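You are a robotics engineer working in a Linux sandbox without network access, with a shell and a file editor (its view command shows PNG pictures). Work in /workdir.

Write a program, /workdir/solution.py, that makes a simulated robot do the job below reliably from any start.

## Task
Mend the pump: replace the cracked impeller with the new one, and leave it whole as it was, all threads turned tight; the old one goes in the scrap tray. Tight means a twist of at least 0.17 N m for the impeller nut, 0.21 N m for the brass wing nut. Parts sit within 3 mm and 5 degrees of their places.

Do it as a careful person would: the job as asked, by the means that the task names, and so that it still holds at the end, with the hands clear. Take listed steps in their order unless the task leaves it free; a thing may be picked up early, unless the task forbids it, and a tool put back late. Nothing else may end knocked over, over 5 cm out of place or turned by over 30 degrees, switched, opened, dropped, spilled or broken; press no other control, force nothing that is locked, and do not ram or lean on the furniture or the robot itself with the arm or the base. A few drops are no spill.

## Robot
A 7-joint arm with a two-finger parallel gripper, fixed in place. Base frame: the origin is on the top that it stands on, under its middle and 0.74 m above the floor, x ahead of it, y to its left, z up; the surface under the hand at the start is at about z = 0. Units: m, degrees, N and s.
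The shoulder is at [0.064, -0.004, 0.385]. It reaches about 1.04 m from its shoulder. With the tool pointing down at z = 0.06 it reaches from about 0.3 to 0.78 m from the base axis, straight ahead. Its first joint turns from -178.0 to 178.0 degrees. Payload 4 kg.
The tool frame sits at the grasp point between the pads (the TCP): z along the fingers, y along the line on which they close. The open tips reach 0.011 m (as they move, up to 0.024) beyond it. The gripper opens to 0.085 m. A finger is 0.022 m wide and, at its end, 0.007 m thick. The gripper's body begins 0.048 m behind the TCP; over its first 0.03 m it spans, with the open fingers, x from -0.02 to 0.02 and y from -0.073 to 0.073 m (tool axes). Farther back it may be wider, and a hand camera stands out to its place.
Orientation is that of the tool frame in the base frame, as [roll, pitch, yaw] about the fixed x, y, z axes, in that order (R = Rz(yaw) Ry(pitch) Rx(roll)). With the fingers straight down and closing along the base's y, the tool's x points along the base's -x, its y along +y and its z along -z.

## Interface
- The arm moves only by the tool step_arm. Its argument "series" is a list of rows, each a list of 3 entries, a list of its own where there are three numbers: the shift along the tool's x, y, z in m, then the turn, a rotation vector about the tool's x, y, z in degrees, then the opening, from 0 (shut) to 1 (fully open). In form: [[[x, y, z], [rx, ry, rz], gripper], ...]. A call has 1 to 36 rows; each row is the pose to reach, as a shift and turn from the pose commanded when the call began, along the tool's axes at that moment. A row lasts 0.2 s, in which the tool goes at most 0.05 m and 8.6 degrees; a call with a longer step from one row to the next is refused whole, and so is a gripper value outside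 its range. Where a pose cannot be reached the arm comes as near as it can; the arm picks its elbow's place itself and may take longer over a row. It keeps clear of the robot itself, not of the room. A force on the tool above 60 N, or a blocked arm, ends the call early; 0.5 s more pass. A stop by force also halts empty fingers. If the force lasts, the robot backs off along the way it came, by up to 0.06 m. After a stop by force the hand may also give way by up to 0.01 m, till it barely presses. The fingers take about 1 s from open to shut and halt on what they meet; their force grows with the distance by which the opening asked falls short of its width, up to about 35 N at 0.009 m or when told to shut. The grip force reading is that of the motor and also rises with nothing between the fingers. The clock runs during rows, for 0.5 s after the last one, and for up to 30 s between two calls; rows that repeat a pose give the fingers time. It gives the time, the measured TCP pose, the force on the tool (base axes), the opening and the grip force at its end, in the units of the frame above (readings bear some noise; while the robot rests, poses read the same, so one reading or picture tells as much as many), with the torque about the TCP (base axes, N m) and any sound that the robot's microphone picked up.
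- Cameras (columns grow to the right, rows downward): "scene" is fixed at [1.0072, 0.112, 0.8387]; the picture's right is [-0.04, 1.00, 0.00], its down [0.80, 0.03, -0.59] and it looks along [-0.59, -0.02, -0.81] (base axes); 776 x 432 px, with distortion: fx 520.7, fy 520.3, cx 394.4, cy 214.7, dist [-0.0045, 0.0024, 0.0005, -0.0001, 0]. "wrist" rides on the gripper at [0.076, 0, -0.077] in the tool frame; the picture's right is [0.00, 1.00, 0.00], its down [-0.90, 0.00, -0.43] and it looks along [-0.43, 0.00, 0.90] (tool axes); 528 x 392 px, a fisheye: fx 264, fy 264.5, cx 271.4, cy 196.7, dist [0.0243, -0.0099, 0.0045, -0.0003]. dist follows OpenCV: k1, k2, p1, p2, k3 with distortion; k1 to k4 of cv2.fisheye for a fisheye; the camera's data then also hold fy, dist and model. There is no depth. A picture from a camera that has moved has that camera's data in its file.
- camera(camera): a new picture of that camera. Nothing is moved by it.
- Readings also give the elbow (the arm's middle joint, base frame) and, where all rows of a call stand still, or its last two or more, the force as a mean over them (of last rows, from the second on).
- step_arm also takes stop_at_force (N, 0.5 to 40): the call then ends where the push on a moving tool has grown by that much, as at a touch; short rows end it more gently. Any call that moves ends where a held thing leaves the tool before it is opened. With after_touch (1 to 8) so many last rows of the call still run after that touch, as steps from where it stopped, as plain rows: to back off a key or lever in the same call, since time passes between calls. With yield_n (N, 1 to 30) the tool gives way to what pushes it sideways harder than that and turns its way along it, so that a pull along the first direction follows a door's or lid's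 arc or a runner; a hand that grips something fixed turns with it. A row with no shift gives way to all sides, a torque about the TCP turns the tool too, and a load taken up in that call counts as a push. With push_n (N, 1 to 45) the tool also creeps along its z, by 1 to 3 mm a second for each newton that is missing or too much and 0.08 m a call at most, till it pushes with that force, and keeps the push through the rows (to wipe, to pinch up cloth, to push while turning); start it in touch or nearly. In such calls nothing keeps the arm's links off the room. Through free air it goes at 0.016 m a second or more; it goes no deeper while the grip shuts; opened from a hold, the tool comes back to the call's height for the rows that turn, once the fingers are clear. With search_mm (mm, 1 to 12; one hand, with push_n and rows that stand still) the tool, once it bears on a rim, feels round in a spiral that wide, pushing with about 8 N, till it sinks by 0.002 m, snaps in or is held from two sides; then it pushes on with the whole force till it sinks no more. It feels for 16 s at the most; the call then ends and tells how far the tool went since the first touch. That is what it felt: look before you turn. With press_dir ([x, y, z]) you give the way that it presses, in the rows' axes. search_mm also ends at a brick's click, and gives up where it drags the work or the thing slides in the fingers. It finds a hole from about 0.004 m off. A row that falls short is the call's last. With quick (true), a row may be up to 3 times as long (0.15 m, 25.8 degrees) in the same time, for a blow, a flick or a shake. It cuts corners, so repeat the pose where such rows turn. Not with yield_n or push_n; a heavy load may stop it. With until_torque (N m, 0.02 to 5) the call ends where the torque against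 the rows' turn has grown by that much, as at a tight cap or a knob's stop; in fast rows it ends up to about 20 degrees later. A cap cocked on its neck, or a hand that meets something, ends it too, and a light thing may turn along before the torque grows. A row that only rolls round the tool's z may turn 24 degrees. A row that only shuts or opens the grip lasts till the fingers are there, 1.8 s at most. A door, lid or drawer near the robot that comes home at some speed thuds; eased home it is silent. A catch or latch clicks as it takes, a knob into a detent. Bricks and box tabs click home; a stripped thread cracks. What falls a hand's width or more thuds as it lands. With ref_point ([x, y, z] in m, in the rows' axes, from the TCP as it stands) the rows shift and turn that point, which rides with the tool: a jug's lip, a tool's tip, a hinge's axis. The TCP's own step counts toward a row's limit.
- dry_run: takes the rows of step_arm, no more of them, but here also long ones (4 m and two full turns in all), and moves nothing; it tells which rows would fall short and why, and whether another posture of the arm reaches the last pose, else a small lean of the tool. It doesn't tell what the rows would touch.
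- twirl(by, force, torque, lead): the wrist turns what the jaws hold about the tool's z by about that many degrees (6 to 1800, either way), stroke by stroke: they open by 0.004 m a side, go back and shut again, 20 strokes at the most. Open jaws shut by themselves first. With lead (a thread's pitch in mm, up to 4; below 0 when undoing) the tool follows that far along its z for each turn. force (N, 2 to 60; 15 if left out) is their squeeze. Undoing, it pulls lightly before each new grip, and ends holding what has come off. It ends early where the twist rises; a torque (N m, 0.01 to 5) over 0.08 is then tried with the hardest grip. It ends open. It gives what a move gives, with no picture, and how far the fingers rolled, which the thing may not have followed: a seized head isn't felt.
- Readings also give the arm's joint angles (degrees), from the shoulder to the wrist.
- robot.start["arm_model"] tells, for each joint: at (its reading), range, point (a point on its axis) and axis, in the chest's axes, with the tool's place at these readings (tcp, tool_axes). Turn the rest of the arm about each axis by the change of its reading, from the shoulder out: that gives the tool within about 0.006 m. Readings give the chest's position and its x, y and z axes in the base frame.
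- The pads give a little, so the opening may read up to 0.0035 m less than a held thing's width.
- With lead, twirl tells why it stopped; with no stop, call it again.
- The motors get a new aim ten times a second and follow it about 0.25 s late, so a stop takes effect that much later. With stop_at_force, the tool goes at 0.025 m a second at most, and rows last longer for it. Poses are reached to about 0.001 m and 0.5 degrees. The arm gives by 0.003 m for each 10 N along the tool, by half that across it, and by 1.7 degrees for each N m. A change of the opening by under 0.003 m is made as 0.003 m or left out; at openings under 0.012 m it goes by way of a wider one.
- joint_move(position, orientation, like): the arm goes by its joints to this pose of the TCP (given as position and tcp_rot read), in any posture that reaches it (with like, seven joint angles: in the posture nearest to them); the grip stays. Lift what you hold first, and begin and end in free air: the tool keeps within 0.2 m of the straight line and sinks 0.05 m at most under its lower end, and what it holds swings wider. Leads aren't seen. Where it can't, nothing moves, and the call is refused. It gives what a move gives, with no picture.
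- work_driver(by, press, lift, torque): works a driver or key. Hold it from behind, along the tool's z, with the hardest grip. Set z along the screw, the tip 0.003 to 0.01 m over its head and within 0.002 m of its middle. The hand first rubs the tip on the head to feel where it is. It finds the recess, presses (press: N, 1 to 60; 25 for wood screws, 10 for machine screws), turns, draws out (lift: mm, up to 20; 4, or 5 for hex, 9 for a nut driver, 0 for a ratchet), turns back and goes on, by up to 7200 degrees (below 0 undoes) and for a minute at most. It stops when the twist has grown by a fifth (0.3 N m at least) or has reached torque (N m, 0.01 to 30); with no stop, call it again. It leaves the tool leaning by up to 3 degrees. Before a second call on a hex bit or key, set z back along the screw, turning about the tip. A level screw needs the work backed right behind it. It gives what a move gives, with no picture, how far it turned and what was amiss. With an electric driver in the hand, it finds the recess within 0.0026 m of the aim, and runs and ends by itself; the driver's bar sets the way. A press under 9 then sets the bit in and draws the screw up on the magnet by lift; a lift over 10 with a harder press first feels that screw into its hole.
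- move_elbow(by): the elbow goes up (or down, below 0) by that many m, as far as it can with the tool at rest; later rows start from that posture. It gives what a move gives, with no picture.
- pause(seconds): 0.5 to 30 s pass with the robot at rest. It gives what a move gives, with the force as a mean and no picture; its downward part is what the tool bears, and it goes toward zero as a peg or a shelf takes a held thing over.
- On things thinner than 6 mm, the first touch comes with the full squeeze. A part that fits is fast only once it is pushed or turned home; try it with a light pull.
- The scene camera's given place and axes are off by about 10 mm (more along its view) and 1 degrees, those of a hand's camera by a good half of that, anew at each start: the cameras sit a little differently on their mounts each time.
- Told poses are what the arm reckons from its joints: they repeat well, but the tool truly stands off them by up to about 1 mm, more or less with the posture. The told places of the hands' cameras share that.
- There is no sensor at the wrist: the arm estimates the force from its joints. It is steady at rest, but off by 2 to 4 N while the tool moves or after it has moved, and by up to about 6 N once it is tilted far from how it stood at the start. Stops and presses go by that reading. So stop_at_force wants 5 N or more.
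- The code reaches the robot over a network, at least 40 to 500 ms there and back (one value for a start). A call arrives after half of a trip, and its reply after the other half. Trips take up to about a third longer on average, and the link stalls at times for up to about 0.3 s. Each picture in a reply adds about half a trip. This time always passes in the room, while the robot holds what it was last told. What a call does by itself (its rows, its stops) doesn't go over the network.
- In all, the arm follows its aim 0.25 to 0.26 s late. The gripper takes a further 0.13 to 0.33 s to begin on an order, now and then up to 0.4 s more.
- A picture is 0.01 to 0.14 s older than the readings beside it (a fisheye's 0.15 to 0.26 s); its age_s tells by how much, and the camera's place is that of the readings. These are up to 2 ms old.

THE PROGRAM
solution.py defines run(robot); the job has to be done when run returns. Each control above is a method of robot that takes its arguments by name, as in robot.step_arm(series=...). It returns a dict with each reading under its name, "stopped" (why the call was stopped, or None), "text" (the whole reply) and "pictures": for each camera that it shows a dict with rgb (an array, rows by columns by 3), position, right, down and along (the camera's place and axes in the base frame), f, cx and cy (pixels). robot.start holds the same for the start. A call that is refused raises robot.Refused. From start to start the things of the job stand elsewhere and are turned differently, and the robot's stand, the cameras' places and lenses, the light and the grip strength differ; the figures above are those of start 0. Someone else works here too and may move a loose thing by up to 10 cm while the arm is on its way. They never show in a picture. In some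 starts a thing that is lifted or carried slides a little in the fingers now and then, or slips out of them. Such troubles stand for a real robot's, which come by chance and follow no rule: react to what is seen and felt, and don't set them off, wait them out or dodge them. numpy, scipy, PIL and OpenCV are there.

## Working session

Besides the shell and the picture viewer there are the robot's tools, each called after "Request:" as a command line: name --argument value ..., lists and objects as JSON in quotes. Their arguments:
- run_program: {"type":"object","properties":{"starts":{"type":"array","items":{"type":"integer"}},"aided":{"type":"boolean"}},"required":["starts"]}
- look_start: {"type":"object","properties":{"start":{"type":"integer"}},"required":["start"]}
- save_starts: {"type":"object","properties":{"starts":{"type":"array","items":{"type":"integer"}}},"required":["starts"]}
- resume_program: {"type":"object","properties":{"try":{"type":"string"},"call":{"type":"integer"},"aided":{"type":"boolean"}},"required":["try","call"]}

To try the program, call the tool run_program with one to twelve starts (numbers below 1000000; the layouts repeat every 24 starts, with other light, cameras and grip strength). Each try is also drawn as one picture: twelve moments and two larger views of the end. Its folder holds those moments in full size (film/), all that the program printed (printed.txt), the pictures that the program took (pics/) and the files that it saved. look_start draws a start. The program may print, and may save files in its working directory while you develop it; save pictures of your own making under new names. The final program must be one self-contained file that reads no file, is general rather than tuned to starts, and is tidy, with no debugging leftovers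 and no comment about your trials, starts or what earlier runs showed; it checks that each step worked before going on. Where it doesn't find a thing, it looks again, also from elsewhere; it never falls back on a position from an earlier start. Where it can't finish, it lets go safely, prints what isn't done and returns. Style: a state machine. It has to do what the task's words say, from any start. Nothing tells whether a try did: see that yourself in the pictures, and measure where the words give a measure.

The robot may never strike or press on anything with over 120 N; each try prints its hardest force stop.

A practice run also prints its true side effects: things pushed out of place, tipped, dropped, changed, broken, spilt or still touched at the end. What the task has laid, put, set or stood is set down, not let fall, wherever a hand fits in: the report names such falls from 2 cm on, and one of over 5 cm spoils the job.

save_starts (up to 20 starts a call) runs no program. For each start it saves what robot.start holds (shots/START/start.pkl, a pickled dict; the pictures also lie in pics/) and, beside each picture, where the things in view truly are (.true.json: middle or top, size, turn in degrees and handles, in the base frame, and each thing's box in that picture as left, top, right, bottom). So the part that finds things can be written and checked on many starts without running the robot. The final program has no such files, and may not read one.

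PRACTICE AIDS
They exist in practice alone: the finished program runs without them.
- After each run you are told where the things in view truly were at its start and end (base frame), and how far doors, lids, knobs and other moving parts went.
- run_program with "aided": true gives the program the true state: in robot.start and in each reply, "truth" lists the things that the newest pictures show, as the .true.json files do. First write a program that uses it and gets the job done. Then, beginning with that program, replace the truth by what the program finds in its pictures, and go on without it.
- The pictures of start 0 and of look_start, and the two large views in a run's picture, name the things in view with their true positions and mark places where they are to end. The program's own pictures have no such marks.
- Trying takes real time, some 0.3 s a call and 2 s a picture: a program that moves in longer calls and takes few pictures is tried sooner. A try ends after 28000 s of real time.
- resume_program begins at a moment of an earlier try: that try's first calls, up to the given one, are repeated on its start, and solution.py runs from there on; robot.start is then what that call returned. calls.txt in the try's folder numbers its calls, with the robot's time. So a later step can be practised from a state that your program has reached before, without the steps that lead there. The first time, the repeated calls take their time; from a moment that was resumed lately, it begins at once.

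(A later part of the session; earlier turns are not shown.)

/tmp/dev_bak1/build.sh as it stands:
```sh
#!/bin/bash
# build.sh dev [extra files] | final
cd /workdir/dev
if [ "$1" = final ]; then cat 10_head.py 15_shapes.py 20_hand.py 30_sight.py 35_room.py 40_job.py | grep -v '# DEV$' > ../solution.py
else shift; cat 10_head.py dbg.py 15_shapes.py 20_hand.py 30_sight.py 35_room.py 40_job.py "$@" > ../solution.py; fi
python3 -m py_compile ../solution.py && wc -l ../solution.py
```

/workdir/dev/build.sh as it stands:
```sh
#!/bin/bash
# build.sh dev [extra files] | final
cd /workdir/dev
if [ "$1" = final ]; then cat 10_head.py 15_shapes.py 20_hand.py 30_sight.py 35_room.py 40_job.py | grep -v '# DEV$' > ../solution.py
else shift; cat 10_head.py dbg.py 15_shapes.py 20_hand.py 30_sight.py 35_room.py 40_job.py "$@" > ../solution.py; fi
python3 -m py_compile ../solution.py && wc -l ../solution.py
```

```bash
cd /workdir; cat dev/35_room.py; cat dev/stage.py dev/dbg.py
```

```text
# ---------------------------------------------------------------- room to move

MAP_RADIUS, MAP_CELL = 0.45, 0.01
PARKING_RADIUS = 0.21
PUMP_LEEWAY = 0.043                 # how far the pump may be slid from where it stood
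GRASP_PITCHES, RELEASE_PITCHES = np.arange(-45, 61, 15), np.arange(-60, 91, 15)

# A way to take hold of a part, and the pitch at which it is set down again.
Lift = namedtuple("Lift", "place heading pitch opening gap release")
Push = namedtuple("Push", "start end heading pitch")
Load = namedtuple("Load", "part pose lift")       # what the hand holds, with its pose in the tool's frame


def tip_depth(opening):
    """How far the fingertips reach beyond the TCP."""
    return np.sqrt(0.0571 ** 2 - (opening / 2 - 0.005) ** 2) - 0.0331


def hand_balls(opening):
    """The hand and the wrist as balls (x, y, z, radius) in the tool's frame."""
    half, tip = opening / 2, tip_depth(opening)
    side = [(x, half + y, tip, 0) for x in (-0.011, 0.011) for y in (0, 0.007)]
    side += [(x, half + 0.0035, tip - z, 0.0035) for x in (-0.0075, 0, 0.0075) for z in (0.0035, 0.011, 0.02, 0.03)]
    side += [(0, half + 0.011, tip - 0.03, 0.011), (0, half + 0.014, tip - 0.046, 0.014),
             (0, half / 2 + 0.036, -0.045, 0.016), (0, 0.05, -0.068, 0.023), (0.055, 0.03, -0.17, 0.03)]
    body = [(0, 0, -0.07, 0.022), (0, 0, -0.1, 0.042), (0, 0, -0.135, 0.042), (0.083, 0, -0.09, 0.027),
            (-0.052, 0, -0.1, 0.02), (0, 0, -0.18, 0.05), (0, 0, -0.245, 0.05), (0, 0, -WRIST_LENGTH, 0.06)]
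    return np.vstack([side, np.array(side) * [1, -1, 1, 1], body])


def part_balls(kind, pose):
    points = put(np.vstack([solid[::max(1, len(solid) // 24)] for solid in kind.shape]), pose)
    return np.column_stack([points, np.zeros(len(points))])


def depth_below(balls, pitch):
    """How far balls in the tool's frame reach below the TCP at this pitch."""
    pitch = np.radians(pitch)[..., None]
    return (balls[..., 2] * np.cos(pitch) - balls[..., 0] * np.sin(pitch) + balls[..., 3]).max(axis=-1)


def carried(balls, rots, places):
    return np.einsum("nij,bj->nbi", rots, balls[:, :3]) + places[:, None]


def distance(points, solids):
    """How far these points lie outside all the convex solids, at the least."""
    flat, nearest = points.reshape(-1, 3).T.copy(), np.ones(points.size // 3)
    for solid in solids:
        gap = np.maximum(solid.min(axis=0)[:, None] - flat, flat - solid.max(axis=0)[:, None]).max(axis=0)
        near = gap < np.minimum(nearest, 0.08)
        if near.any():
            faces = np.unique(ConvexHull(solid).equations.round(5), axis=0)
            gap[near] = np.maximum(gap[near], (faces[:, :3] @ flat[:, near] + faces[:, 3:]).max(axis=0))
        nearest = np.minimum(nearest, gap)
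    return nearest.reshape(points.shape[:-1])


class Room:
    """A map of the bench round the pump, with the tall things on it that are no part of the job; plans grips."""

    def __init__(self, hand, centre, views):
        self.hand, self.centre = hand, centre
        self.cells = at_height(grid(centre, MAP_RADIUS, MAP_CELL), 0)
        patch, count = ndimage.label(self.covered(views))
        dark = ndimage.sum(self.share(views, "dark") > 0.5, patch, np.arange(count + 1))
        self.walls = ndimage.binary_fill_holes((dark[patch] > 15) & (patch > 0))
        self.shunned = np.zeros_like(self.walls)

    def share(self, views, colour):
        """For each cell, how much of that colour the views show there; not a number where none shows it."""
        clear = np.array([sample(view.clear, view.project(self.cells)) for view in views])
        shade = np.array([sample(view.shade[colour], view.project(self.cells)) for view in views])
        return np.where(clear.sum(axis=0) > 0.5, (clear * shade).sum(axis=0) / (clear.sum(axis=0) + 1e-6), np.nan)

    def covered(self, views):
        return ndimage.binary_opening(self.share(views, "bench") < 0.4, np.ones((3, 3)))

    def shun(self, place):
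        self.shunned |= apart(self.cells, place) < 0.04

    def distance_to(self, marked, points):
        """How far these points lie from the marked cells, as seen from above; below 0 among them."""
        if not marked.any():
            return np.ones(points.shape[:-1])
        signed = (ndimage.distance_transform_edt(~marked) - ndimage.distance_transform_edt(marked)) * MAP_CELL
        return sample(signed, (points[..., 1::-1] - self.cells[0, 0, 1::-1]) / MAP_CELL)

    def wall_distance(self, place):
        return self.distance_to(self.walls, place[None])[0]

    def clearance(self, balls, rots, places, solids, rises=(0, 0.02, 0.05)):
        """The least gap round the hand as it comes straight down to each of these poses.

        The map shows more of a tall thing than stands there, so a pose that overlaps it a little is only the last choice.
        """
        centres, radii = carried(balls, rots, places), balls[:, 3]
        gaps = [distance(centres + rise * UP, solids) - radii for rise in rises]
        walls = np.maximum(self.distance_to(self.walls, centres), centres[..., 2] - HIGH_Z + 0.03) - radii
        return np.min(gaps + [np.maximum(walls, 0.004 + 0.07 * walls)], axis=(0, 2))

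    def plain_lift(self, part, solids, suits=lambda heading: True, least=0.004):
        """The usual grip of a standing part, from the heading with the most room; None if there is none."""
        handling = part.kind.handling
        place = part.pose.place + handling.height * UP
        middle = self.hand.bearing(place)
        headings = self.hand.handy(place, yaw_of(part.pose) + handling.turn, handling.period)
        headings = [heading for heading in headings + handling.period * np.arange(-9, 10)
                    if abs(heading - middle) <= WRIST_TURN and suits(heading)]
        rots, places = tool_axes(headings, 0), np.tile(place, (len(headings), 1))
        room = self.clearance(hand_balls(handling.opening), rots, places, solids) * self.hand.at_ease(rots, places)
        best = np.argmax((room > least) + np.minimum(room, 0.025) - 5e-5 * np.abs(np.array(headings) - middle))
        return Lift(place, headings[best], 0, handling.opening, handling.gap, 0) if room[best] > least else None

    def righting_lift(self, part, solids):
        """The cost and the grip by which tipping the hand brings a part that lies anyhow nearest to standing."""
        plans = [(np.inf, None)]
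        for spot in part.kind.handling.holds:
            directions = spot.directions @ part.pose.rot.T
            slopes = np.abs(directions[:, 2])
            level = directions[slopes <= min(slopes.min() + 0.03, 0.45)]
            if len(level):
                plans += self.lifts_at(part, spot, level, solids)
        return min(plans, key=lambda plan: plan[0])

    def lifts_at(self, part, spot, directions, solids):
        """The best lifts by this hold, with their costs."""
        middle, gap = put(spot.middle, part.pose), spot.width * np.linalg.norm(directions[0, :2])
        tip, shut = tip_depth(gap), hand_balls(gap + 0.005)
        which, side, pitch, shift, depth = np.array(list(itertools.product(
            range(len(directions)), (-90, 90), GRASP_PITCHES, (-0.006, 0, 0.006), (0.005, 0.011)))).T
        across = directions[which.astype(int)]
        headings = self.hand.handy(middle, bearing_of(across.T) + side)
        rots = tool_axes(headings, pitch)
        places = middle - rots[..., 0] * shift[:, None] - rots[..., 2] * (tip - depth)[:, None]
        floor = max(np.vstack(part.solids())[:, 2].min(), 0)
        places[:, 2] = np.maximum(places[:, 2], floor + 0.001 + depth_below(hand_balls(gap), pitch))
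        touches = [np.einsum("nij,ni->nj", rots, middle + end * across * spot.width / 2 - places) for end in (-1, 1)]
        purchase = np.min([np.minimum(tip - touch[:, 2], 0.011 - np.abs(touch[:, 0])) for touch in touches], axis=0)
        keep = (purchase > 0.0003) & self.hand.at_ease(rots, places)
        keep &= np.abs(headings - self.hand.bearing(middle)) <= WRIST_LIMIT
        keep &= (np.abs(across[:, 2]) < 0.2) | (np.abs(pitch) <= 30)
        keep[keep] = (distance(carried(shut, rots[keep], places[keep]), part.solids()) > shut[:, 3] - 0.001).all(axis=1)
        if not keep.any():
            return
        rots, places, headings, pitch, purchase = (x[keep] for x in (rots, places, headings, pitch, purchase))
        costs = self.release_costs(part, rots, places, hand_balls(gap + 0.022))
        cost = costs.min(axis=1) + 0.25 * np.abs(pitch) - 4000 * np.minimum(purchase, 0.005)
        shut_room = np.min([self.clearance(hand_balls(gap + spare), rots, places, solids) for spare in (0, 0.01)], axis=0)
        for spare in (0.022, 0.01):
            hand = hand_balls(gap + spare)
            room = np.minimum(shut_room, self.clearance(hand, rots, places, solids))
            free = (room > 0.001) & (self.clearance(hand, rots, places, part.solids()) > 0.001)
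            total = np.where(free, cost - 4000 * np.minimum(room, 0.012) - 2000 * spare, np.inf)
            k = np.argmin(total)
            yield total[k], Lift(places[k], headings[k], pitch[k], gap + spare, gap, RELEASE_PITCHES[costs[k].argmin()])

    @staticmethod
    def release_costs(part, rots, places, hand):
        """For each grip and each pitch: how badly the part would lie, and how far it would tip or fall to get there."""
        balls = part_balls(part.kind, part.pose)
        held = np.einsum("nij,nbi->nbj", rots, balls[:, :3] - places[:, None])
        held, axis = np.concatenate([held, 0 * held[..., :1]], axis=-1), part.pose.rot[:, 2] @ rots
        lying = np.array([tip for _, tip in part.kind.rests[1:]])
        costs = []
        for pitch in RELEASE_PITCHES:
            tilt = np.degrees(np.arccos(np.clip(axis @ tool_axes(0, pitch)[2], -1, 1)))
            rest = lying[np.abs(tilt[:, None] - lying).argmin(axis=1)] * (tilt > part.kind.handling.topples)
            fall = np.maximum(depth_below(hand, pitch) + 0.002 - depth_below(held, pitch), 0)
            costs.append(60 * (rest > 0) + 0.6 * rest + 0.8 * np.abs(tilt - rest) + 0.25 * abs(pitch)
                         + 2500 * fall + 1000 * (fall > 0.012))
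        return np.column_stack(costs)

    def shove(self, part, solids):
        """How the shut fingers best push a part out into the open; None if they cannot."""
        hand, corners, middle = hand_balls(0), np.vstack(part.solids()), part.middle()
        way, turn, pitch, run_up, length = np.array(list(itertools.product(
            range(0, 360, 10), range(0, 360, 30), (-30, -15, 0, 15, 30, 45, 60), (0.02, 0.05), (0.025, 0.05, 0.08)))).T
        ways, headings = at_height(unit(way).T, 0), self.hand.handy(middle, way + turn)
        rots = tool_axes(headings, pitch)
        toes = rots[..., 2] * tip_depth(0) - rots[..., 0] * 0.011 * np.sign(pitch)[:, None]
        behind = ((middle - corners) @ ways.T).max(axis=0) + run_up
        starts = middle - toes - ways * behind[:, None]
        starts[:, 2] = max(corners[:, 2].min(), 0) + 0.003 + depth_below(hand, pitch)
        ends, goals = starts + ways * (run_up + length - 0.008)[:, None], middle + ways * length[:, None]
        trail = np.linspace(middle, goals, 7)
        space = np.minimum(distance(trail, solids), self.distance_to(self.walls, trail))
        keep = (space.min(axis=0) > np.minimum(space[0], part.kind.radius) - 0.001) & (space[-1] > space[0] + 0.003)
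        keep &= self.hand.at_ease(rots, starts) & self.hand.at_ease(rots, ends)
        keep &= np.abs(headings - self.hand.bearing(middle)) <= WRIST_LIMIT
        keep &= apart(goals, self.centre) < max(PARKING_RADIUS, apart(middle, self.centre))
        room = np.where(keep, 0.008, -1)
        for places, things in ((starts, solids + part.solids()), (ends, solids)):
            room[keep] = np.minimum(room[keep], self.clearance(hand, rots[keep], places[keep], things))
            keep = room > -0.001
        for places in np.linspace(starts, ends, 8)[1:-1]:
            room[keep] = np.minimum(room[keep], self.clearance(hand, rots[keep], places[keep], solids, [0]))
        k = np.argmax((room > -0.001) + space[-1] + 8 * room - 0.2 * run_up - 1e-4 * np.abs(pitch) - 0.01 * (turn % 90 > 0))
        return Push(starts[k], ends[k], headings[k], pitch[k]) if room[k] > -0.001 else None

    def pump_shove(self, pump, part, solids, others):
        """How the shut fingers best push the pump's foot away from a part and clear of others; None if they cannot."""
        hand, away = hand_balls(0), bearing_of(pump.place - part.middle())
        swerve, pitch, length = np.array(list(itertools.product(range(-90, 91, 10), (30, 45, 60), (0.02, 0.04)))).T
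        ways, headings = at_height(unit(away + swerve).T, 0), self.hand.handy(pump.place, away + swerve)
        rots, goals = tool_axes(headings, pitch), pump.place + ways * length[:, None]
        ahead = tip_depth(0) * np.sin(np.radians(pitch)) + 0.011 * np.cos(np.radians(pitch))
        touches = pump.place - ways * (MOTOR.radius + ahead)[:, None]
        touches[:, 2] = 0.002 + depth_below(hand, pitch)
        starts, ends = touches - 0.015 * ways, touches + ways * length[:, None]
        room = np.min([self.clearance(hand, rots, starts, solids), self.clearance(hand, rots, ends, others),
                       self.clearance(hand[hand[:, 2] < 0], rots, touches, solids, [0]),
                       np.minimum(distance(goals, others), self.distance_to(self.walls, goals)) - 0.075], axis=0)
        keep = (room > 0.002) & self.hand.at_ease(rots, starts) & self.hand.at_ease(rots, ends)
        keep &= np.abs(headings - self.hand.bearing(pump.place)) <= WRIST_LIMIT
        keep &= apart(goals, self.centre) < max(PUMP_LEEWAY, apart(pump.place, self.centre))
        k = np.argmax(keep + apart(goals, part.middle()) + np.minimum(room, 0.01))
        return Push(starts[k], ends[k], headings[k], pitch[k]) if keep[k] else None

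    def parking(self, load, views, solids, pump):
        """Where the TCP is when the load stands on bare bench near the pump, and its heading there; None if there is no room."""
        part, pitch = part_balls(load.part.kind, load.pose), load.lift.release
        hand, covered = hand_balls(load.lift.opening), self.covered(views) | self.walls | self.shunned
        spots = self.cells[::2, ::2].reshape(-1, 3)
        spots = spots[(apart(spots, pump) < PARKING_RADIUS) & (np.abs(self.hand.reach(spots) - 0.5) < 0.18)]
        spots = spots[np.minimum(distance(spots, solids), self.distance_to(covered, spots)) > load.part.kind.radius]
        if not len(spots):
            return None
        turns = np.arange(-120, 121, 30)
        spots, turns = np.repeat(spots, len(turns), axis=0), np.tile(turns, len(spots))
        headings = bearing_of((spots[:, :2] - self.hand.shoulder).T) + turns
        rots = tool_axes(headings, pitch)
        places = spots - rots @ put(load.part.kind.height / 2 * UP, load.pose)
        places[:, 2] = max(depth_below(part, pitch), depth_below(hand_balls(load.lift.gap), pitch) + 0.001)
        footprint = carried(part, rots, places) * [1, 1, 0]
        space = np.minimum(distance(footprint + 0.005 * UP, solids), self.distance_to(covered, footprint)).min(axis=1)
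        room = self.clearance(hand, rots, places, solids)
        score = np.minimum(space, 0.05) + 2 * np.minimum(room, 0.025) - 0.1 * apart(spots, self.hand.pos)
        score -= 2e-5 * np.abs(turns)
        score[(space < 0.008) | (room < 0.004) | ~self.hand.at_ease(rots, places)] = -np.inf
        possible = np.flatnonzero(np.isfinite(score))
        if not len(possible):
            return None

        def worth(k):
            """The part is laid so that the next grip can take it, or right it if it will not stand yet."""
            laid = Thing(load.part.kind)
            laid.pose = Pose(rots[k] @ load.pose.rot, places[k] + rots[k] @ load.pose.place)
            if tilt_of(laid.pose) > laid.kind.handling.topples:
                return score[k] - 0.001 * min(self.righting_lift(laid, solids)[0], 500)
            laid.pose = upright(spots[k], 0, yaw_of(laid.pose))
            return score[k] - (self.plain_lift(laid, solids, least=0.01) is None)

        choices = [np.argmax(np.where(turns == turn, score - 0.3 * np.abs(apart(spots, pump) - ring), -np.inf))
                   for turn in np.unique(turns) for ring in (0.15, 0.2)]
        best = max(choices + list(possible[::len(possible) // 24 + 1]), key=worth)
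        return places[best], headings[best]




# ---- practice only: lets go of the load on the way, to rehearse the recovery
MOST_TROUBLES = 34
_carry, _done, _RNG = Job.carry, set(), []
def _staged(self, place, heading):
    if not _RNG: _RNG.append(np.random.default_rng(int(self.robot.start['pictures']['wrist']['rgb'].sum())))
    rng, hand, (part, pose, lift) = _RNG[0], self.hand, self.load
    key = len(self.steps)
    if key in _done or lift.pitch or lift.release: return _carry(self, place, heading)
    _done.add(key)
    if rng.random() > 0.6: return _carry(self, place, heading)
    z = OVER_PUMP_Z + depth_below(part_balls(part.kind, pose), np.array([0.0])).max()
    hand.rise(z, 0.01)
    pump, here, there = self.eye.pump.place, hand.aim, at(place, z)
    line = np.linspace(here, there, 40)
    want = rng.uniform(0.015, 0.075 + part.kind.radius)
    k = np.argmin(np.abs(apart(line, pump) - want))
    poses = hand.path(hand.commanded(), line[min(k + 3, 39)], hand.heading, 0, 0.012, 7.5)
    poses = poses[:1] * max(0, 4 - len(poses)) + poses
    poses[-3:] = [p._replace(opening=lift.opening) for p in poses[-3:]]
    log('STAGED', part.kind.name, 'at r', apart(line[k], pump))
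    hand.follow(poses)
    raise Trouble('staged drop %d' % key)
Job.carry = _staged
_run = run
def run(robot):
    import builtins
    global print
    print = lambda *a, **k: builtins.print(*a, **k) if k or not str(a[0]).startswith('Trouble in') else None
    _run(robot)
import pickle as _pk, time as _tm
_N = [0]
_TRUTH = []
def trace(hand, reply):
    hand.time = reply['time']
    known=('time','position','tcp_rot','contact_force','wrist_torque','finger_gap','gripper_force','joint angles','elbow','chest','joints allow','mean force','truth','taken')
    ex=[l for l in reply['text'].split('\n') if not l.startswith(known) and 'as much as was asked' not in l and 'amount asked' not in l]
    if ex: log('   !!', reply['time'], ' | '.join(ex)[:300])
    with open('trace.txt','a') as f: print(reply['time'],reply['position'],reply['tcp_rot'],reply['contact_force'],reply['wrist_torque'],reply['finger_gap'],reply['gripper_force'],reply['joint angles'],(reply['stopped'] or '')[:60],file=f)
def dump(tag, reply, extra=None):
    _N[0]+=1
    r=dict(reply); r['extra']=extra
    _pk.dump(r,open(f'{_N[0]:03d}_{tag}.pkl','wb'))
    _TRUTH[:]=reply.get('truth',[])
    return reply
def log(*a):
    with open('log.txt','a') as f: print(*[np.round(x,4) if isinstance(x,(np.ndarray,float,np.floating)) else x for x in a],file=f)
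_NAMES={'wing nut':'brass wing nut','housing':'pump housing','new impeller':'impeller','scrap tray':'scrap tray inside'}
def report(eye, thing, seen):
    m=thing.middle(); ts=[t for t in _TRUTH if t['name']==_NAMES.get(thing.kind.name,thing.kind.name)]
    if thing.kind is HOUSING: m=put([0,-0.017,0.026],thing.pose)
    s=''
    if ts:
        t=min(ts,key=lambda t:np.linalg.norm(np.array(t.get('centre',t.get('top')))-m))
        s='ERR %s yaw %.0f truetilt %s'%(np.round((m-t.get('centre',t.get('top')))*1000),wrap(yaw_of(thing.pose)-t['yaw'],thing.kind.period),t.get('tilt'))
    log('  found#%d'%_N[0],thing.kind.name,m,'tilt %.0f q%.2f'%(tilt_of(thing.pose),seen.quality),'fitted' if thing.fitted else '',s)
```

```bash
cd /workdir; cat dev/40_job.py
```

```text
# ---------------------------------------------------------------- the job

FAINT, PLAIN, SURE = 0.15, 0.3, 0.45        # qualities of a sighting
MOST_TROUBLES, MOST_ALIKE = 24, 6


class Eye:
    """Takes the hand camera round the bench and keeps track of where the things are."""

    def __init__(self, robot, hand, things):
        self.robot, self.hand, self.things = robot, hand, things
        self.mount = np.zeros(6)
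        self.pump = self.room = None
        self.pump_views, self.tidy_views = [], []
        self.tray, self.housing = (next(thing for thing in things if thing.kind is kind) for kind in (TRAY, HOUSING))

    def solids(self, but=()):
        """The shapes of the motor and of all things but these, where they are known to be."""
        motor = [put(solid, self.pump) for solid in MOTOR_SHAPE + PINS]
        return motor + [solid for thing in self.things if thing not in but for solid in thing.solids()]

    def odds(self, place):
        """How far a sighting there is to be trusted: not beyond the arm's reach, and less at the foot of a tall thing."""
        if self.hand.reach(place) > 0.87:
            return 0.0
        return 0.6 if self.room and self.room.wall_distance(place) < 0.025 else 1.0

    def seat_of(self, part):
        return Pose(self.pump.rot, put(part.seat, self.pump))

    def view_from(self, place, turn, z):
        hand = self.hand
        place = hand.shoulder + unit(hand.bearing(place)) * np.clip(hand.reach(place), 0.2, 0.77)
        hand.rise(z)
        hand.opening = FULL_OPEN
        if hand.awkward():
            hand.rise(HIGH_Z + 0.05)
            hand.tidy_posture(at(place, HIGH_Z + 0.05), hand.bearing(place) + turn)
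        hand.travel(place, hand.bearing(place) + turn, z)
        if hand.gap < FULL_OPEN - 0.003:
            hand.grip(FULL_OPEN)
        reply = self.robot.camera(camera="wrist")
        dump('v', reply, self.mount.copy())  # DEV
        return View(reply["pictures"]["wrist"], self.mount)

    def look_at(self, place):
        """Two views from opposite sides of a place."""
        z = TRAVEL_Z if self.room.wall_distance(place) > 0.1 else HIGH_Z
        self.rise_over_walls(place)
        side = 1 if self.hand.heading > self.hand.bearing(place) else -1
        return [self.view_from(place, turn * side, z) for turn in (80, -80)][::side]

    def first_places(self):
        """Where to look for the pump: where the scene camera points, then all round the arm."""
        scene, shoulder = self.robot.start["pictures"]["scene"], self.hand.shoulder
        aimed = np.array(scene["position"]) - np.array(scene["along"]) * scene["position"][2] / scene["along"][2]
        yield shoulder + unit(self.hand.bearing(aimed)) * np.clip(self.hand.reach(aimed), 0.35, 0.55)
        for turn in (0, 40, -40, 80, -80, 120, -120):
            yield shoulder + 0.48 * unit(turn)

    def survey(self):
        """Finds the pump, fits the camera's mount to it, and maps the bench round it."""
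        for place in self.first_places():
            self.mount[:] = 0
            self.hand.rise(HIGH_Z + 0.06)
            self.hand.tidy_posture(at(place, HIGH_Z + 0.06), self.hand.bearing(place))
            seen = find([self.view_from(place, 0, HIGH_Z + 0.06)], PUMP, place, 0.3)
            if seen.quality < FAINT or not 0.25 < self.hand.reach(seen.pose.place) < 0.75:
                continue
            views = [self.view_from(seen.pose.place, turn, HIGH_Z) for turn in (0, 100, -100)]
            seen = best_of([seen] + [find([view], PUMP, seen.pose.place, 0.1) for view in views])
            seen = fit(views, PUMP, seen.pose, reaches=(12, 8, 5, 3, 2), calibrate=True)
            if seen.quality < SURE:
                continue
            views += [self.view_from(seen.pose.place, turn, 0.19) for turn in (-110, 0, 110)]
            seen = fit(views, PUMP, seen.pose, reaches=WIDE, calibrate=True)
            log('survey', seen.quality, seen.pose.place, yaw_of(seen.pose), self.mount * 1000)  # DEV
            if seen.quality > SURE:
                return self.map_bench(seen.pose, views)
        raise Trouble("the pump is nowhere to be seen")

    def map_bench(self, pump, views):
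        self.place_pump(pump)
        loose = [thing for thing in self.things if not thing.fitted]
        for thing in loose:
            seen = find(self.blinded(views, thing), thing.kind, pump.place, MAP_RADIUS, odds=self.odds)
            thing.pose = seen.pose if seen.quality > FAINT else None
        self.room = Room(self.hand, pump.place, self.bare(views))

    def place_pump(self, pose):
        self.pump = pose
        for part in self.things:
            if part.fitted:
                part.pose = self.seat_of(part)

    def blinded(self, views, thing):
        """The views without all else that is known; the tray stays, as a thing may lie in it."""
        walls = self.room.cells[self.room.walls] if self.room else ()
        return [view.without(self.solids(but=(thing, self.tray)), walls) for view in views]

    def bare(self, views):
        """The views without all that is known."""
        tray = [put(solid, self.tray.pose) for solid in TRAY_SHAPE] if self.tray.pose else []
        return [view.without(self.solids() + tray) for view in views]

    def check_pump(self):
        """Looks at the pump, and follows it if it has been moved."""
        kind = CLOSED if self.housing.fitted else MOTOR
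        for _ in range(3):
            self.pump_views = self.look_at(self.pump.place)
            seen = fit(self.pump_views, kind, self.pump)
            if seen.quality < SURE:
                seen = best_of([seen, find(self.pump_views, kind, self.pump.place, 0.15)])
            yaw = yaw_of(self.pump) + wrap(yaw_of(seen.pose) - yaw_of(self.pump), 180)
            pose = upright(seen.pose.place, 0, yaw)
            log('  pump', seen.quality, (pose.place - self.pump.place)[:2] * 1000, yaw - yaw_of(self.pump))  # DEV
            if seen.quality < PLAIN or apart(put(STUDS, pose), put(STUDS, self.pump)).max() < 0.0015:
                return
            self.place_pump(pose)
            self.tidy_views = []

    def floor_under(self, place):
        """The height of the bench there, or of the tray's floor."""
        if self.tray.pose is None:
            return 0.0
        inside = np.abs((place - self.tray.pose.place) @ self.tray.pose.rot)[:2] < [0.064, 0.049]
        return TRAY_FLOOR * inside.all()

    def on_bench(self, views, thing, centre, radius):
        """The best sighting of a thing that lies on the bench or in the tray, or leans on something."""
        views, kind = self.blinded(views, thing), thing.kind
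        seen = find(views, kind, centre, radius, odds=self.odds)
        if seen.pose is None or thing is self.tray:
            return seen
        if self.floor_under(seen.pose.place):
            seen = best_of([seen._replace(quality=0.0), find(views, kind, seen.pose.place, 0.03, TRAY_FLOOR)])
        if kind is NUT and 80 < tilt_of(seen.pose) < 100:
            return lying_nut(views, seen)
        leaning = fit(views, kind, seen.pose, ANYHOW, WIDE)
        if seen.quality < SURE and distance(seen.pose.place, self.solids(but=[thing])) < 2 * kind.radius + 0.01:
            leaning = best_of([leaning, find_askew(views, kind, seen.pose.place, 2 * kind.radius, 0, 3 * kind.radius)])
        if leaning.quality > max(seen.quality + 0.2, PLAIN) and abs(tilt_of(leaning.pose) - tilt_of(seen.pose)) > 10:
            return leaning._replace(quality=leaning.quality * self.odds(leaning.pose.place))
        if kind.period == 60 and tilt_of(seen.pose) < 1:
            return seen._replace(pose=upright(seen.pose.place, seen.pose.place[2], hex_yaw(views, seen.pose)))
        return seen

    def on_seat(self, views, part):
        """The best sighting of the part standing on its seat, or higher up on the same pin."""
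        seat, kind = self.seat_of(part), part.kind
        slack = ON_BENCH + [0, 0, 0.01, 0, 0, 0]
        sightings = [fit(views, kind, upright(seat.place, z, yaw_of(seat) + turn), slack)
                     for z in np.arange(seat.place[2], 0.12, 0.006) for turn in range(0, 180 if kind is WING else 1, 20)]
        return best_of(seen for seen in sightings if apart(seen.pose.place, seat.place) < 0.003)

    def on_pump(self, part):
        """The best sighting of a part that lies on the pump in any way."""
        views, kind = self.pump_views, part.kind
        if kind.pieces[0].colour == "grey" and self.tidy_views:
            views = [view.compared(earlier) for view, earlier in zip(views, self.tidy_views)]
        alike = [thing for thing in self.things
                 if thing is not part and thing.kind.pieces[0].colour == kind.pieces[0].colour == "brass"]
        views = [view.without([solid for thing in alike for solid in thing.solids()]) for view in views]
        floor = LID_Z if self.housing.fitted and part is not self.housing else FLANGE_Z
        resting = find(views, kind, self.pump.place, 0.07, floor)
        askew = find_askew(views, kind, self.pump.place, 0.07, FLANGE_Z, 0.15)
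        sightings = [self.on_seat(views, part), askew._replace(quality=askew.quality - 0.08)]
        if resting.pose:
            sightings.append(best_of([resting, fit(views, kind, resting.pose, ANYHOW)]))
        log('  on pump', [round(float(seen.quality), 2) for seen in sightings])  # DEV
        return best_of(sightings)

    def look_for(self, thing, centre):
        """The best sighting of a thing about this place, checked from right above it.

        It counts for more where the thing was known to be.
        """
        at_pump = apart(centre, self.pump.place) < 0.07
        if at_pump:
            self.check_pump()
        seen = self.on_bench(self.pump_views if at_pump else self.look_at(centre), thing, centre, 0.22)
        above = self.on_pump(thing) if at_pump and thing is not self.tray else Sighting(None, 0.0)
        log('  look', thing.kind.name, centre[:2], seen.quality, above.quality)  # DEV
        if seen.quality > max(FAINT, above.quality - 0.2) and apart(seen.pose.place, centre) > 0.04:
            seen = self.on_bench(self.look_at(seen.pose.place), thing, seen.pose.place, 0.05)
        if above.quality > max(seen.quality, SURE):
            seen = above
        expected = seen.pose and thing.pose and apart(seen.pose.place, thing.pose.place) < 0.015
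        return seen._replace(quality=seen.quality + 0.12 * bool(expected))

    def search(self, thing, places):
        """Looks about one place after another till the thing is seen for sure; gives the best sighting."""
        best = Sighting(None, 0.0)
        for place in places:
            best = best_of([best, self.look_for(thing, place)])
            if best.quality > SURE:
                break
        return best

    def note(self, thing, pose):
        thing.pose = pose
        if tilt_of(pose) < 8:
            thing.pose = upright(pose.place, pose.place[2], yaw_of(pose))
            if thing.seat is not None and FLANGE_Z - 0.01 < pose.place[2] < 0.119:
                thing.fitted = apart(pose.place, self.seat_of(thing).place) < 0.003

    def places_round_pump(self, last):
        """Places from which all the bench round the pump can be seen, those near the last known place first."""
        cells = self.room.cells[::2, ::2].reshape(-1, 3)
        cells = cells[(np.abs(self.hand.reach(cells) - 0.49) < 0.27) & (apart(cells, self.pump.place) < 0.36)
                      & (self.room.distance_to(self.room.walls, cells) > 0.02)]
        place = self.pump.place
        while (apart(cells, place) > 0.19).any():
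            cells = cells[apart(cells, place) > 0.19]
            place = cells[np.argmin(apart(cells, last))]
            yield place

    def rise_over_walls(self, place):
        """Lifts the hand high if its way to this place passes a tall thing."""
        if self.room.distance_to(self.room.walls, np.linspace(self.hand.pos, place, 20)).min() < 0.1:
            self.hand.rise(HIGH_Z)


class Job:
    """The state machine. Each state is a method that returns the name of the next one."""

    def __init__(self, robot):
        self.robot, self.hand = robot, Hand(robot)
        self.wings = [Thing(WING, stud, True) for stud in STUDS]
        housing, nut = Thing(HOUSING, FLANGE_Z * UP, True), Thing(NUT, 0.109 * UP, True)
        old, new, self.tray = Thing(OLD, 0.084 * UP, True), Thing(NEW, 0.084 * UP), Thing(TRAY)
        self.eye = Eye(robot, self.hand, self.wings + [housing, nut, old, self.tray, new])
        self.steps = ([("strip", part) for part in self.wings + [housing, nut]] + [("scrap", old)]
                      + [("build", part) for part in [new, nut, housing] + self.wings])
        self.load = None

    @property
    def part(self):
        return self.steps[0][1]

    def run(self):
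        state, troubles = "survey", []
        while state != "end":
            try:
                log('==', state, self.part.kind.name if self.steps else '', self.hand.time)  # DEV
                state = getattr(self, state)()
            except (Trouble, ValueError, self.robot.Refused) as trouble:
                troubles.append(str(trouble))
                print(f"Trouble in {state}: {trouble}")
                log('TROUBLE', state, trouble, self.hand.time)  # DEV
                if not isinstance(trouble, Trouble): log(__import__('traceback').format_exc())  # DEV
                hopeless = len(troubles) >= MOST_TROUBLES or troubles[-MOST_ALIKE:] == [str(trouble)] * MOST_ALIKE
                state = "give_up" if hopeless else "recover"

    # -------- states

    def survey(self):
        self.eye.survey()
        return "next_step"

    def next_step(self):
        self.eye.check_pump()
        self.eye.tidy_views = self.eye.pump_views
        return self.steps[0][0] if self.steps else "inspect"

    def strip(self):
        """Takes the part off the pump and stands it on the bench."""
        if self.part.fitted:
            self.take_off(self.part)
            self.park()
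        self.stand_up(self.part)
        return self.step_done()

    def scrap(self):
        """Sets the old impeller down in the tray."""
        old, tray = self.part, self.tray
        self.locate(tray)
        if old.fitted:
            self.take_off(old)
        else:
            self.grasp(old, self.stand_up(old))
        height = TRAY_FLOOR + old.kind.handling.height
        self.set_down(at(tray.pose.place, height), self.hand.bearing(tray.pose.place))
        self.locate(old)
        if not self.eye.floor_under(old.middle()) or old.pose.place[2] > 0.02:
            raise Trouble("the cracked impeller is not in the tray")
        return self.step_done()

    def build(self):
        """Puts the part on its seat; a nut is turned tight."""
        part, hand = self.part, self.hand
        thread = part.kind.handling.thread
        self.grasp(part, self.stand_up(part))
        self.put_on(part)
        if thread:
            self.tighten(thread)
        self.let_go(part.kind.handling.opening)
        return self.step_done()

    def inspect(self):
        for wing in self.wings:
            seen = self.eye.on_seat(self.eye.pump_views, wing)
            log('  inspect', seen.quality, seen.pose and seen.pose.place)  # DEV
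            if seen.quality < PLAIN or seen.pose.place[2] > wing.seat[2] + 0.004:
                self.steps.append(("build", wing))
                raise Trouble("a wing nut is not down on the housing")
        self.hand.rise(HIGH_Z)
        print("The pump is mended and tight; the cracked impeller is in the scrap tray.")
        return "end"

    def recover(self):
        """Empties the hand and finds out where the part of this step has got to."""
        if self.eye.room is None:
            return "survey"
        self.empty_hand()
        if not self.steps:
            return "next_step"
        self.part.fitted = False
        self.locate(self.part)
        if not self.part.fitted:
            self.stand_up(self.part)
        self.eye.check_pump()
        return self.steps[0][0]

    def give_up(self):
        for ending in (self.empty_hand, lambda: self.let_go(0.06), lambda: self.hand.rise(HIGH_Z)):
            try:
                ending()
            except (Trouble, self.robot.Refused) as trouble:
                print(f"Trouble in letting go: {trouble}")
        print("Not done: " + ", ".join(f"{state} the {part.kind.name}" for state, part in self.steps))
        return "end"

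    def step_done(self):
        self.steps.pop(0)
        self.hand.balked.clear()
        self.eye.room.shunned[:] = False
        return "next_step"

    # -------- finding and fetching

    def locate(self, thing):
        """Looks for a thing where it was last, on and about the pump, on its seat by touch, and farther off."""
        eye, last = self.eye, self.eye.pump.place if thing.pose is None else thing.middle()
        seen = eye.search(thing, ([last] if apart(last, eye.pump.place) > 0.07 else []) + [eye.pump.place])
        if seen.quality <= SURE:
            if self.feels_seated(thing):
                return
            seen = best_of([seen, eye.search(thing, eye.places_round_pump(last))])
        if seen.quality < PLAIN:
            raise Trouble(f"the {thing.kind.name} is nowhere to be seen")
        eye.note(thing, seen.pose)
        report(eye, thing, seen)  # DEV

    def feels_seated(self, thing):
        """Shuts the fingers where they would take the thing off its seat: is it there?"""
        if not self.steps or thing is not self.part or thing.kind is WING:
            return False
        last, thing.pose = thing.pose, self.eye.seat_of(thing)
        try:
            self.grasp(thing, self.seat_lift(thing))
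            thing.fitted = True
        except Trouble:
            thing.pose = last
        self.let_go(thing.kind.handling.opening)
        return thing.fitted

    def stand_up(self, part):
        """Brings the part to stand on the bench where its plain grip can take it, and returns that grip."""
        eye, hand = self.eye, self.hand

        def suits(heading):
            seat = eye.seat_of(part)
            return abs(self.seating_heading(part, yaw_of(part.pose) - heading) - hand.bearing(seat.place)) < 120

        for _ in range(9):
            if not part.fitted:
                self.locate(part)
            if part.fitted:
                self.take_off(part)
            else:
                standing = tilt_of(part.pose) < 1 and abs(part.pose.place[2] - eye.floor_under(part.middle())) < 0.002
                lift = standing and eye.room.plain_lift(part, eye.solids(but=[part]), suits)
                if lift:
                    return lift
                _, lift = eye.room.righting_lift(part, eye.solids(but=[part]))
                if lift is None:
                    self.push_out(part)
                    continue
                log('  righting', tilt_of(part.pose), [round(float(x), 3) for x in lift[1:]], lift.place)  # DEV
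                self.grasp(part, lift, narrower=lift.gap)
            self.park()
        raise Trouble(f"the {part.kind.name} does not come to stand")

    def reach_down(self, place, heading, pitch, opening):
        hand = self.hand
        hand.opening = opening
        self.eye.rise_over_walls(place)
        hand.travel(place, heading, max(TRAVEL_Z, place[2] + 0.07))
        if pitch:
            hand.move(pitch=pitch)
        hand.line_up(place + 0.05 * UP)
        hand.feel_down(place[2], 7.0, 0.005)
        if hand.pos[2] > place[2] + 0.003:
            raise Trouble("something is in the way of the fingers")

    def push_out(self, part):
        """Slides a part that the fingers cannot get round into the open, or else the pump a little away from it."""
        eye = self.eye
        push = eye.room.shove(part, eye.solids(but=[part]))
        if push:
            part.pose = part.pose._replace(place=part.pose.place + self.push(push, 10.0))
            return
        others = [solid for thing in eye.things if not thing.fitted and thing is not part for solid in thing.solids()]
        push = apart(part.middle(), eye.pump.place) < 0.12 and eye.room.pump_shove(eye.pump, part, eye.solids(), others)
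        if not push:
            raise Trouble(f"the fingers cannot get at the {part.kind.name}")
        self.push(push, 40.0)
        eye.check_pump()

    def push(self, push, force):
        """Pushes along the bench with the shut fingers; gives the way that they went."""
        hand, (start, end, heading, pitch) = self.hand, push
        log('  shove', force, start, end, heading - self.hand.bearing(start), pitch)  # DEV
        with hand.attempt(start, heading, pitch):
            self.reach_down(start, heading, pitch, 0.0)
            hand.move(end, step=0.005, free=False, stop_at_force=force)
        way = at(hand.pos - start, 0)
        hand.move(hand.pos - 0.15 * way)
        hand.rise(TRAVEL_Z)
        return way

    def grasp(self, part, lift, narrower=0.006):
        """Takes hold of a part; it may shift into a grip that is narrower than planned by so much."""
        hand = self.hand
        with hand.attempt(*lift[:3]):
            self.reach_down(*lift[:4])
            log('  grasp', part.kind.name, hand.pos, lift.heading - hand.bearing(lift.place))  # DEV
            if not max(lift.gap - narrower, 0.002) < hand.grip(0) < lift.gap + 0.005:
                raise Trouble(f"the fingers missed the {part.kind.name}")
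        rot = tool_axes(lift.heading, lift.pitch)
        pose = Pose(rot.T @ part.pose.rot, (part.pose.place - lift.place) @ rot)
        self.load = Load(part, pose, lift._replace(gap=min(lift.gap, hand.gap)))

    def check_load(self):
        if self.hand.gap < max(0.5 * self.load.lift.gap, 0.002):
            raise Trouble(f"the {self.load.part.kind.name} slipped out of the fingers")

    def carry(self, place, heading):
        """Takes the load over the pump's height to above a place."""
        hand, (part, pose, lift) = self.hand, self.load
        balls = np.vstack([part_balls(part.kind, pose), hand_balls(lift.gap)])
        pitches = np.linspace(min(lift.pitch, lift.release, 0), max(lift.pitch, lift.release, 0), 7)
        z = OVER_PUMP_Z + depth_below(balls, pitches).max()
        hand.rise(z, 0.01)
        self.check_load()
        hand.travel(place, heading, z, 0.025)
        if lift.release:
            hand.move(pitch=lift.release, rest=2)
        self.check_load()

    def park(self):
        """Sets the load down on the bench; where there is no room to tip it as planned, as it was picked up."""
        eye, (part, pose, lift) = self.eye, self.load
        for release in (lift.release, lift.pitch):
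            self.load = Load(part, pose, lift._replace(release=release))
            spot = eye.room.parking(self.load, eye.bare(eye.pump_views), eye.solids(but=[part]), eye.pump.place)
            if spot:
                return self.set_down(*spot)
        raise Trouble("there is no room on the bench")

    def set_down(self, place, heading):
        hand, (part, pose, lift) = self.hand, self.load
        with hand.attempt(place, heading, lift.release):
            self.carry(place, heading)
            hand.move(place + 0.06 * UP, step=0.02)
            if not hand.feel_down(place[2] + 0.012, 7.0, 0.005):
                hand.feel_down(place[2] - 0.012)
        self.check_load()
        log('  down', hand.pos[2] - place[2], place, heading - hand.bearing(place))  # DEV
        if hand.pos[2] > place[2] + (0.015 if lift.release == lift.pitch else 0.03):
            self.eye.room.shun(place)
            raise Trouble(f"something is in the way where the {part.kind.name} is to stand")
        self.let_go(lift.opening)

    def let_go(self, opening):
        """Opens the fingers and draws them up; a load is noted where it was left."""
        hand = self.hand
        if self.load:
            part, pose, _ = self.load
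            part.pose = Pose(hand.rot @ pose.rot, hand.pos + hand.rot @ pose.place)
        self.load = None
        hand.grip(opening)
        hand.rise(max(hand.aim[2] + 0.05, TRAVEL_Z))

    def empty_hand(self):
        """Puts down on the bench what the fingers still hold, unless it is fast on the pump."""
        hand = self.hand
        if self.load and hand.grip(0) > max(0.5 * self.load.lift.gap, 0.002) and hand.comes_free():
            self.load.part.fitted = False
            self.park()
        elif self.load or hand.gap < FULL_OPEN - 0.003:
            self.let_go(self.load.lift.opening if self.load else max(hand.opening, min(hand.gap + 0.02, FULL_OPEN)))

    # -------- work on the pump

    def seat_lift(self, part):
        handling = part.kind.handling
        place = part.pose.place + handling.height * UP
        about = -40 if handling.thread else 0
        heading = self.hand.handy(place, yaw_of(part.pose) + handling.turn, handling.period, about)
        return Lift(place, heading, 0, handling.opening, handling.gap, 0)

    def take_off(self, part):
        """Grips the part on the pump, undoes it if it is a nut, and ends with it loose in the hand."""
        hand, seat, thread = self.hand, self.eye.seat_of(part), part.kind.handling.thread
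        yaw = yaw_of(seat)
        if part.kind is WING:
            seen = self.eye.on_seat(self.eye.pump_views, part)
            if seen.quality < PLAIN:
                raise Trouble("the wing nut is not seen on its stud")
            part.pose, yaw = seen.pose, yaw_of(seen.pose)
        z = part.pose.place[2] if part.pose.place[2] > seat.place[2] + 0.002 else seat.place[2]
        part.pose = upright(seat.place, z, yaw)
        self.grasp(part, self.seat_lift(part))
        if thread and not hand.comes_free():
            first = hand.bearing(seat.place) + 90 - hand.heading
            halves = int(np.ceil((360 * (thread.start - z) / thread.pitch + 150 - first) / 180))
            hand.strokes([first] + [180] * max(halves, 0), thread.pitch, thread.opening)
            for tries in itertools.count():
                if hand.comes_free():
                    break
                if tries > 6:
                    raise Trouble(f"the {part.kind.name} does not come undone")
                hand.strokes([None, 180], thread.pitch, thread.opening)
        part.fitted = False

    def seating_heading(self, part, yaw_in_hand):
        seat = self.eye.seat_of(part)
        return self.hand.handy(seat.place, yaw_of(seat) - yaw_in_hand, part.kind.period)

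    def put_on(self, part):
        """Lowers the held part over its pin, feeling round if it does not go down; a nut is started on its thread."""
        hand, handling, seat = self.hand, part.kind.handling, self.eye.seat_of(part).place
        thread = handling.thread
        if thread:
            heading, rests, slack, swings = hand.bearing(seat) + WRIST_TURN, thread.start, 0.0045, []
        else:
            heading = self.seating_heading(part, yaw_of(part.pose) - self.load.lift.heading)
            rests, slack, swings = seat[2], 0.007, [1.5, -1.5] if part.kind is HOUSING else [12, -12, 24, -24]
        shifts = [0.0014 * unit(heading + angle) for angle in (0, 180, 90, 270)]
        above = OVER_PUMP_Z - 0.01 + handling.height
        self.carry(seat, heading)
        for shift, swing in [(0, 0)] + [(0, swing) for swing in swings] + [(shift, 0) for shift in shifts]:
            hand.move(heading=heading + swing)
            hand.line_up(at(seat[:2] + shift, above))
            hand.feel_down(rests + handling.height - 0.005, 6.0)
            self.check_load()
            high = hand.pos[2] - handling.height - rests
            log('  rests', high, shift, swing)  # DEV
            if abs(high) < slack and (not thread or self.catches(thread)):
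                part.fitted = True
                return
            hand.rise(above, 0.005)
        raise Trouble(f"the {part.kind.name} does not go on")

    def catches(self, thread):
        """Turns a nut as far as the wrist goes in one grip: has it caught the thread?"""
        self.hand.strokes([-2 * WRIST_TURN], thread.pitch, thread.opening)
        return not self.hand.comes_free()

    def tighten(self, thread):
        """Runs a started nut down, then turns it on in small steps, weighing the twist by letting go after each."""
        hand, started = self.hand, 2 * WRIST_TURN
        handling, middle = self.load.part.kind.handling, hand.bearing(hand.pos)
        hand.grip(thread.opening)
        hand.move(at(hand.aim, thread.start + handling.height + 0.001 - thread.pitch * started / 360), free=False)
        halves, rest = divmod(thread.play - started - 135, 180)
        hand.strokes([None, -135] + [-180] * halves + [-rest], thread.pitch, thread.opening)
        twists = [0.0]
        while twists[-1] < thread.twist and len(twists) < 60:
            step = 7 if max(twists) > 0.1 else 18
            back = [None] if hand.heading - step < middle - WRIST_TURN else []
            hand.strokes(back + [-step], 0, thread.opening, 5)
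            twists.append(hand.weigh_twist(handling.gap + 0.009))
        log('  twists', np.round(twists, 2).tolist())  # DEV
        if max(twists) < thread.least + 0.03:
            raise Trouble(f"the {self.load.part.kind.name} does not get tight")


def run(robot):
    Job(robot).run()
```

```bash
cd /workdir; dev/build.sh dev stage.py; cat dev/brief.py
```

```text
1649 ../solution.py
import sys,re
# brief.py run_dir [from to]: the recovery story of a run, in short
def brief(d):
    out=[];last=None
    for l in open(d+'/log.txt'):
        l=l.rstrip()
        if l.startswith('STAGED'): s='\n  DROP '+l[7:].replace('impeller nut','nut').replace(' at r','')
        elif l.startswith('TROUBLE'):
            s='' if 'staged' in l else '!'+re.sub(r'stopped in row \d+: ','',l.split(' ',2)[2])
        elif 'righting' in l: m=re.search(r'righting (\S+) \[(.*?)\]',l); a=m.group(2).split(', '); s='R%.0f:%.0f>%.0f/%.0f'%(float(a[1]),float(a[1]),float(a[4]),1000*float(a[3])); s='R'+s.split(':')[1]
        elif 'shove' in l: s='PUMPSHOVE' if 'shove 40' in l else 'SHOVE'
        elif 'found#' in l:
            m=re.search(r'#(\d+) ([a-z ]+) \[(.*?)\] tilt (\d+) q([\d.]+) (fitted)? ?(ERR \[(.*?)\] yaw (\S+) truetilt (\S+))?',l)
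            if not m: out.append('?'+l[:70]); continue
            z=float(m.group(3).split()[2]); bad=''
            if m.group(7) and 'tray' not in l:
                e=max(abs(float(x)) for x in m.group(8).split())
                if e>3 or abs(float(m.group(10))-float(m.group(4)))>8: bad='(BAD %.0fmm t%s)'%(e,m.group(10))
            elif not m.group(7): bad='(no truth)'
            s='#%s:t%s%s%s%s'%(m.group(1),m.group(4),'/z%.0f'%(z*1000) if z>.04 else '','F' if m.group(6) else '',bad)+('q'+m.group(5) if float(m.group(5))<.5 else '')
            if m.group(4)=='0' and z<.04 and not bad and float(m.group(5))>=.5: s='.'
        elif l.startswith('== next_step'): s='|'
        else: continue
        out.append(s)
    t=' '.join(x for x in out if x)
    t=re.sub(r'(\. )+','. ',t); t=re.sub(r'(\| \. ?)+','| ',t)
    return t
for d in sys.argv[1:]: print(d[-8:],brief(d)[:2200])
```

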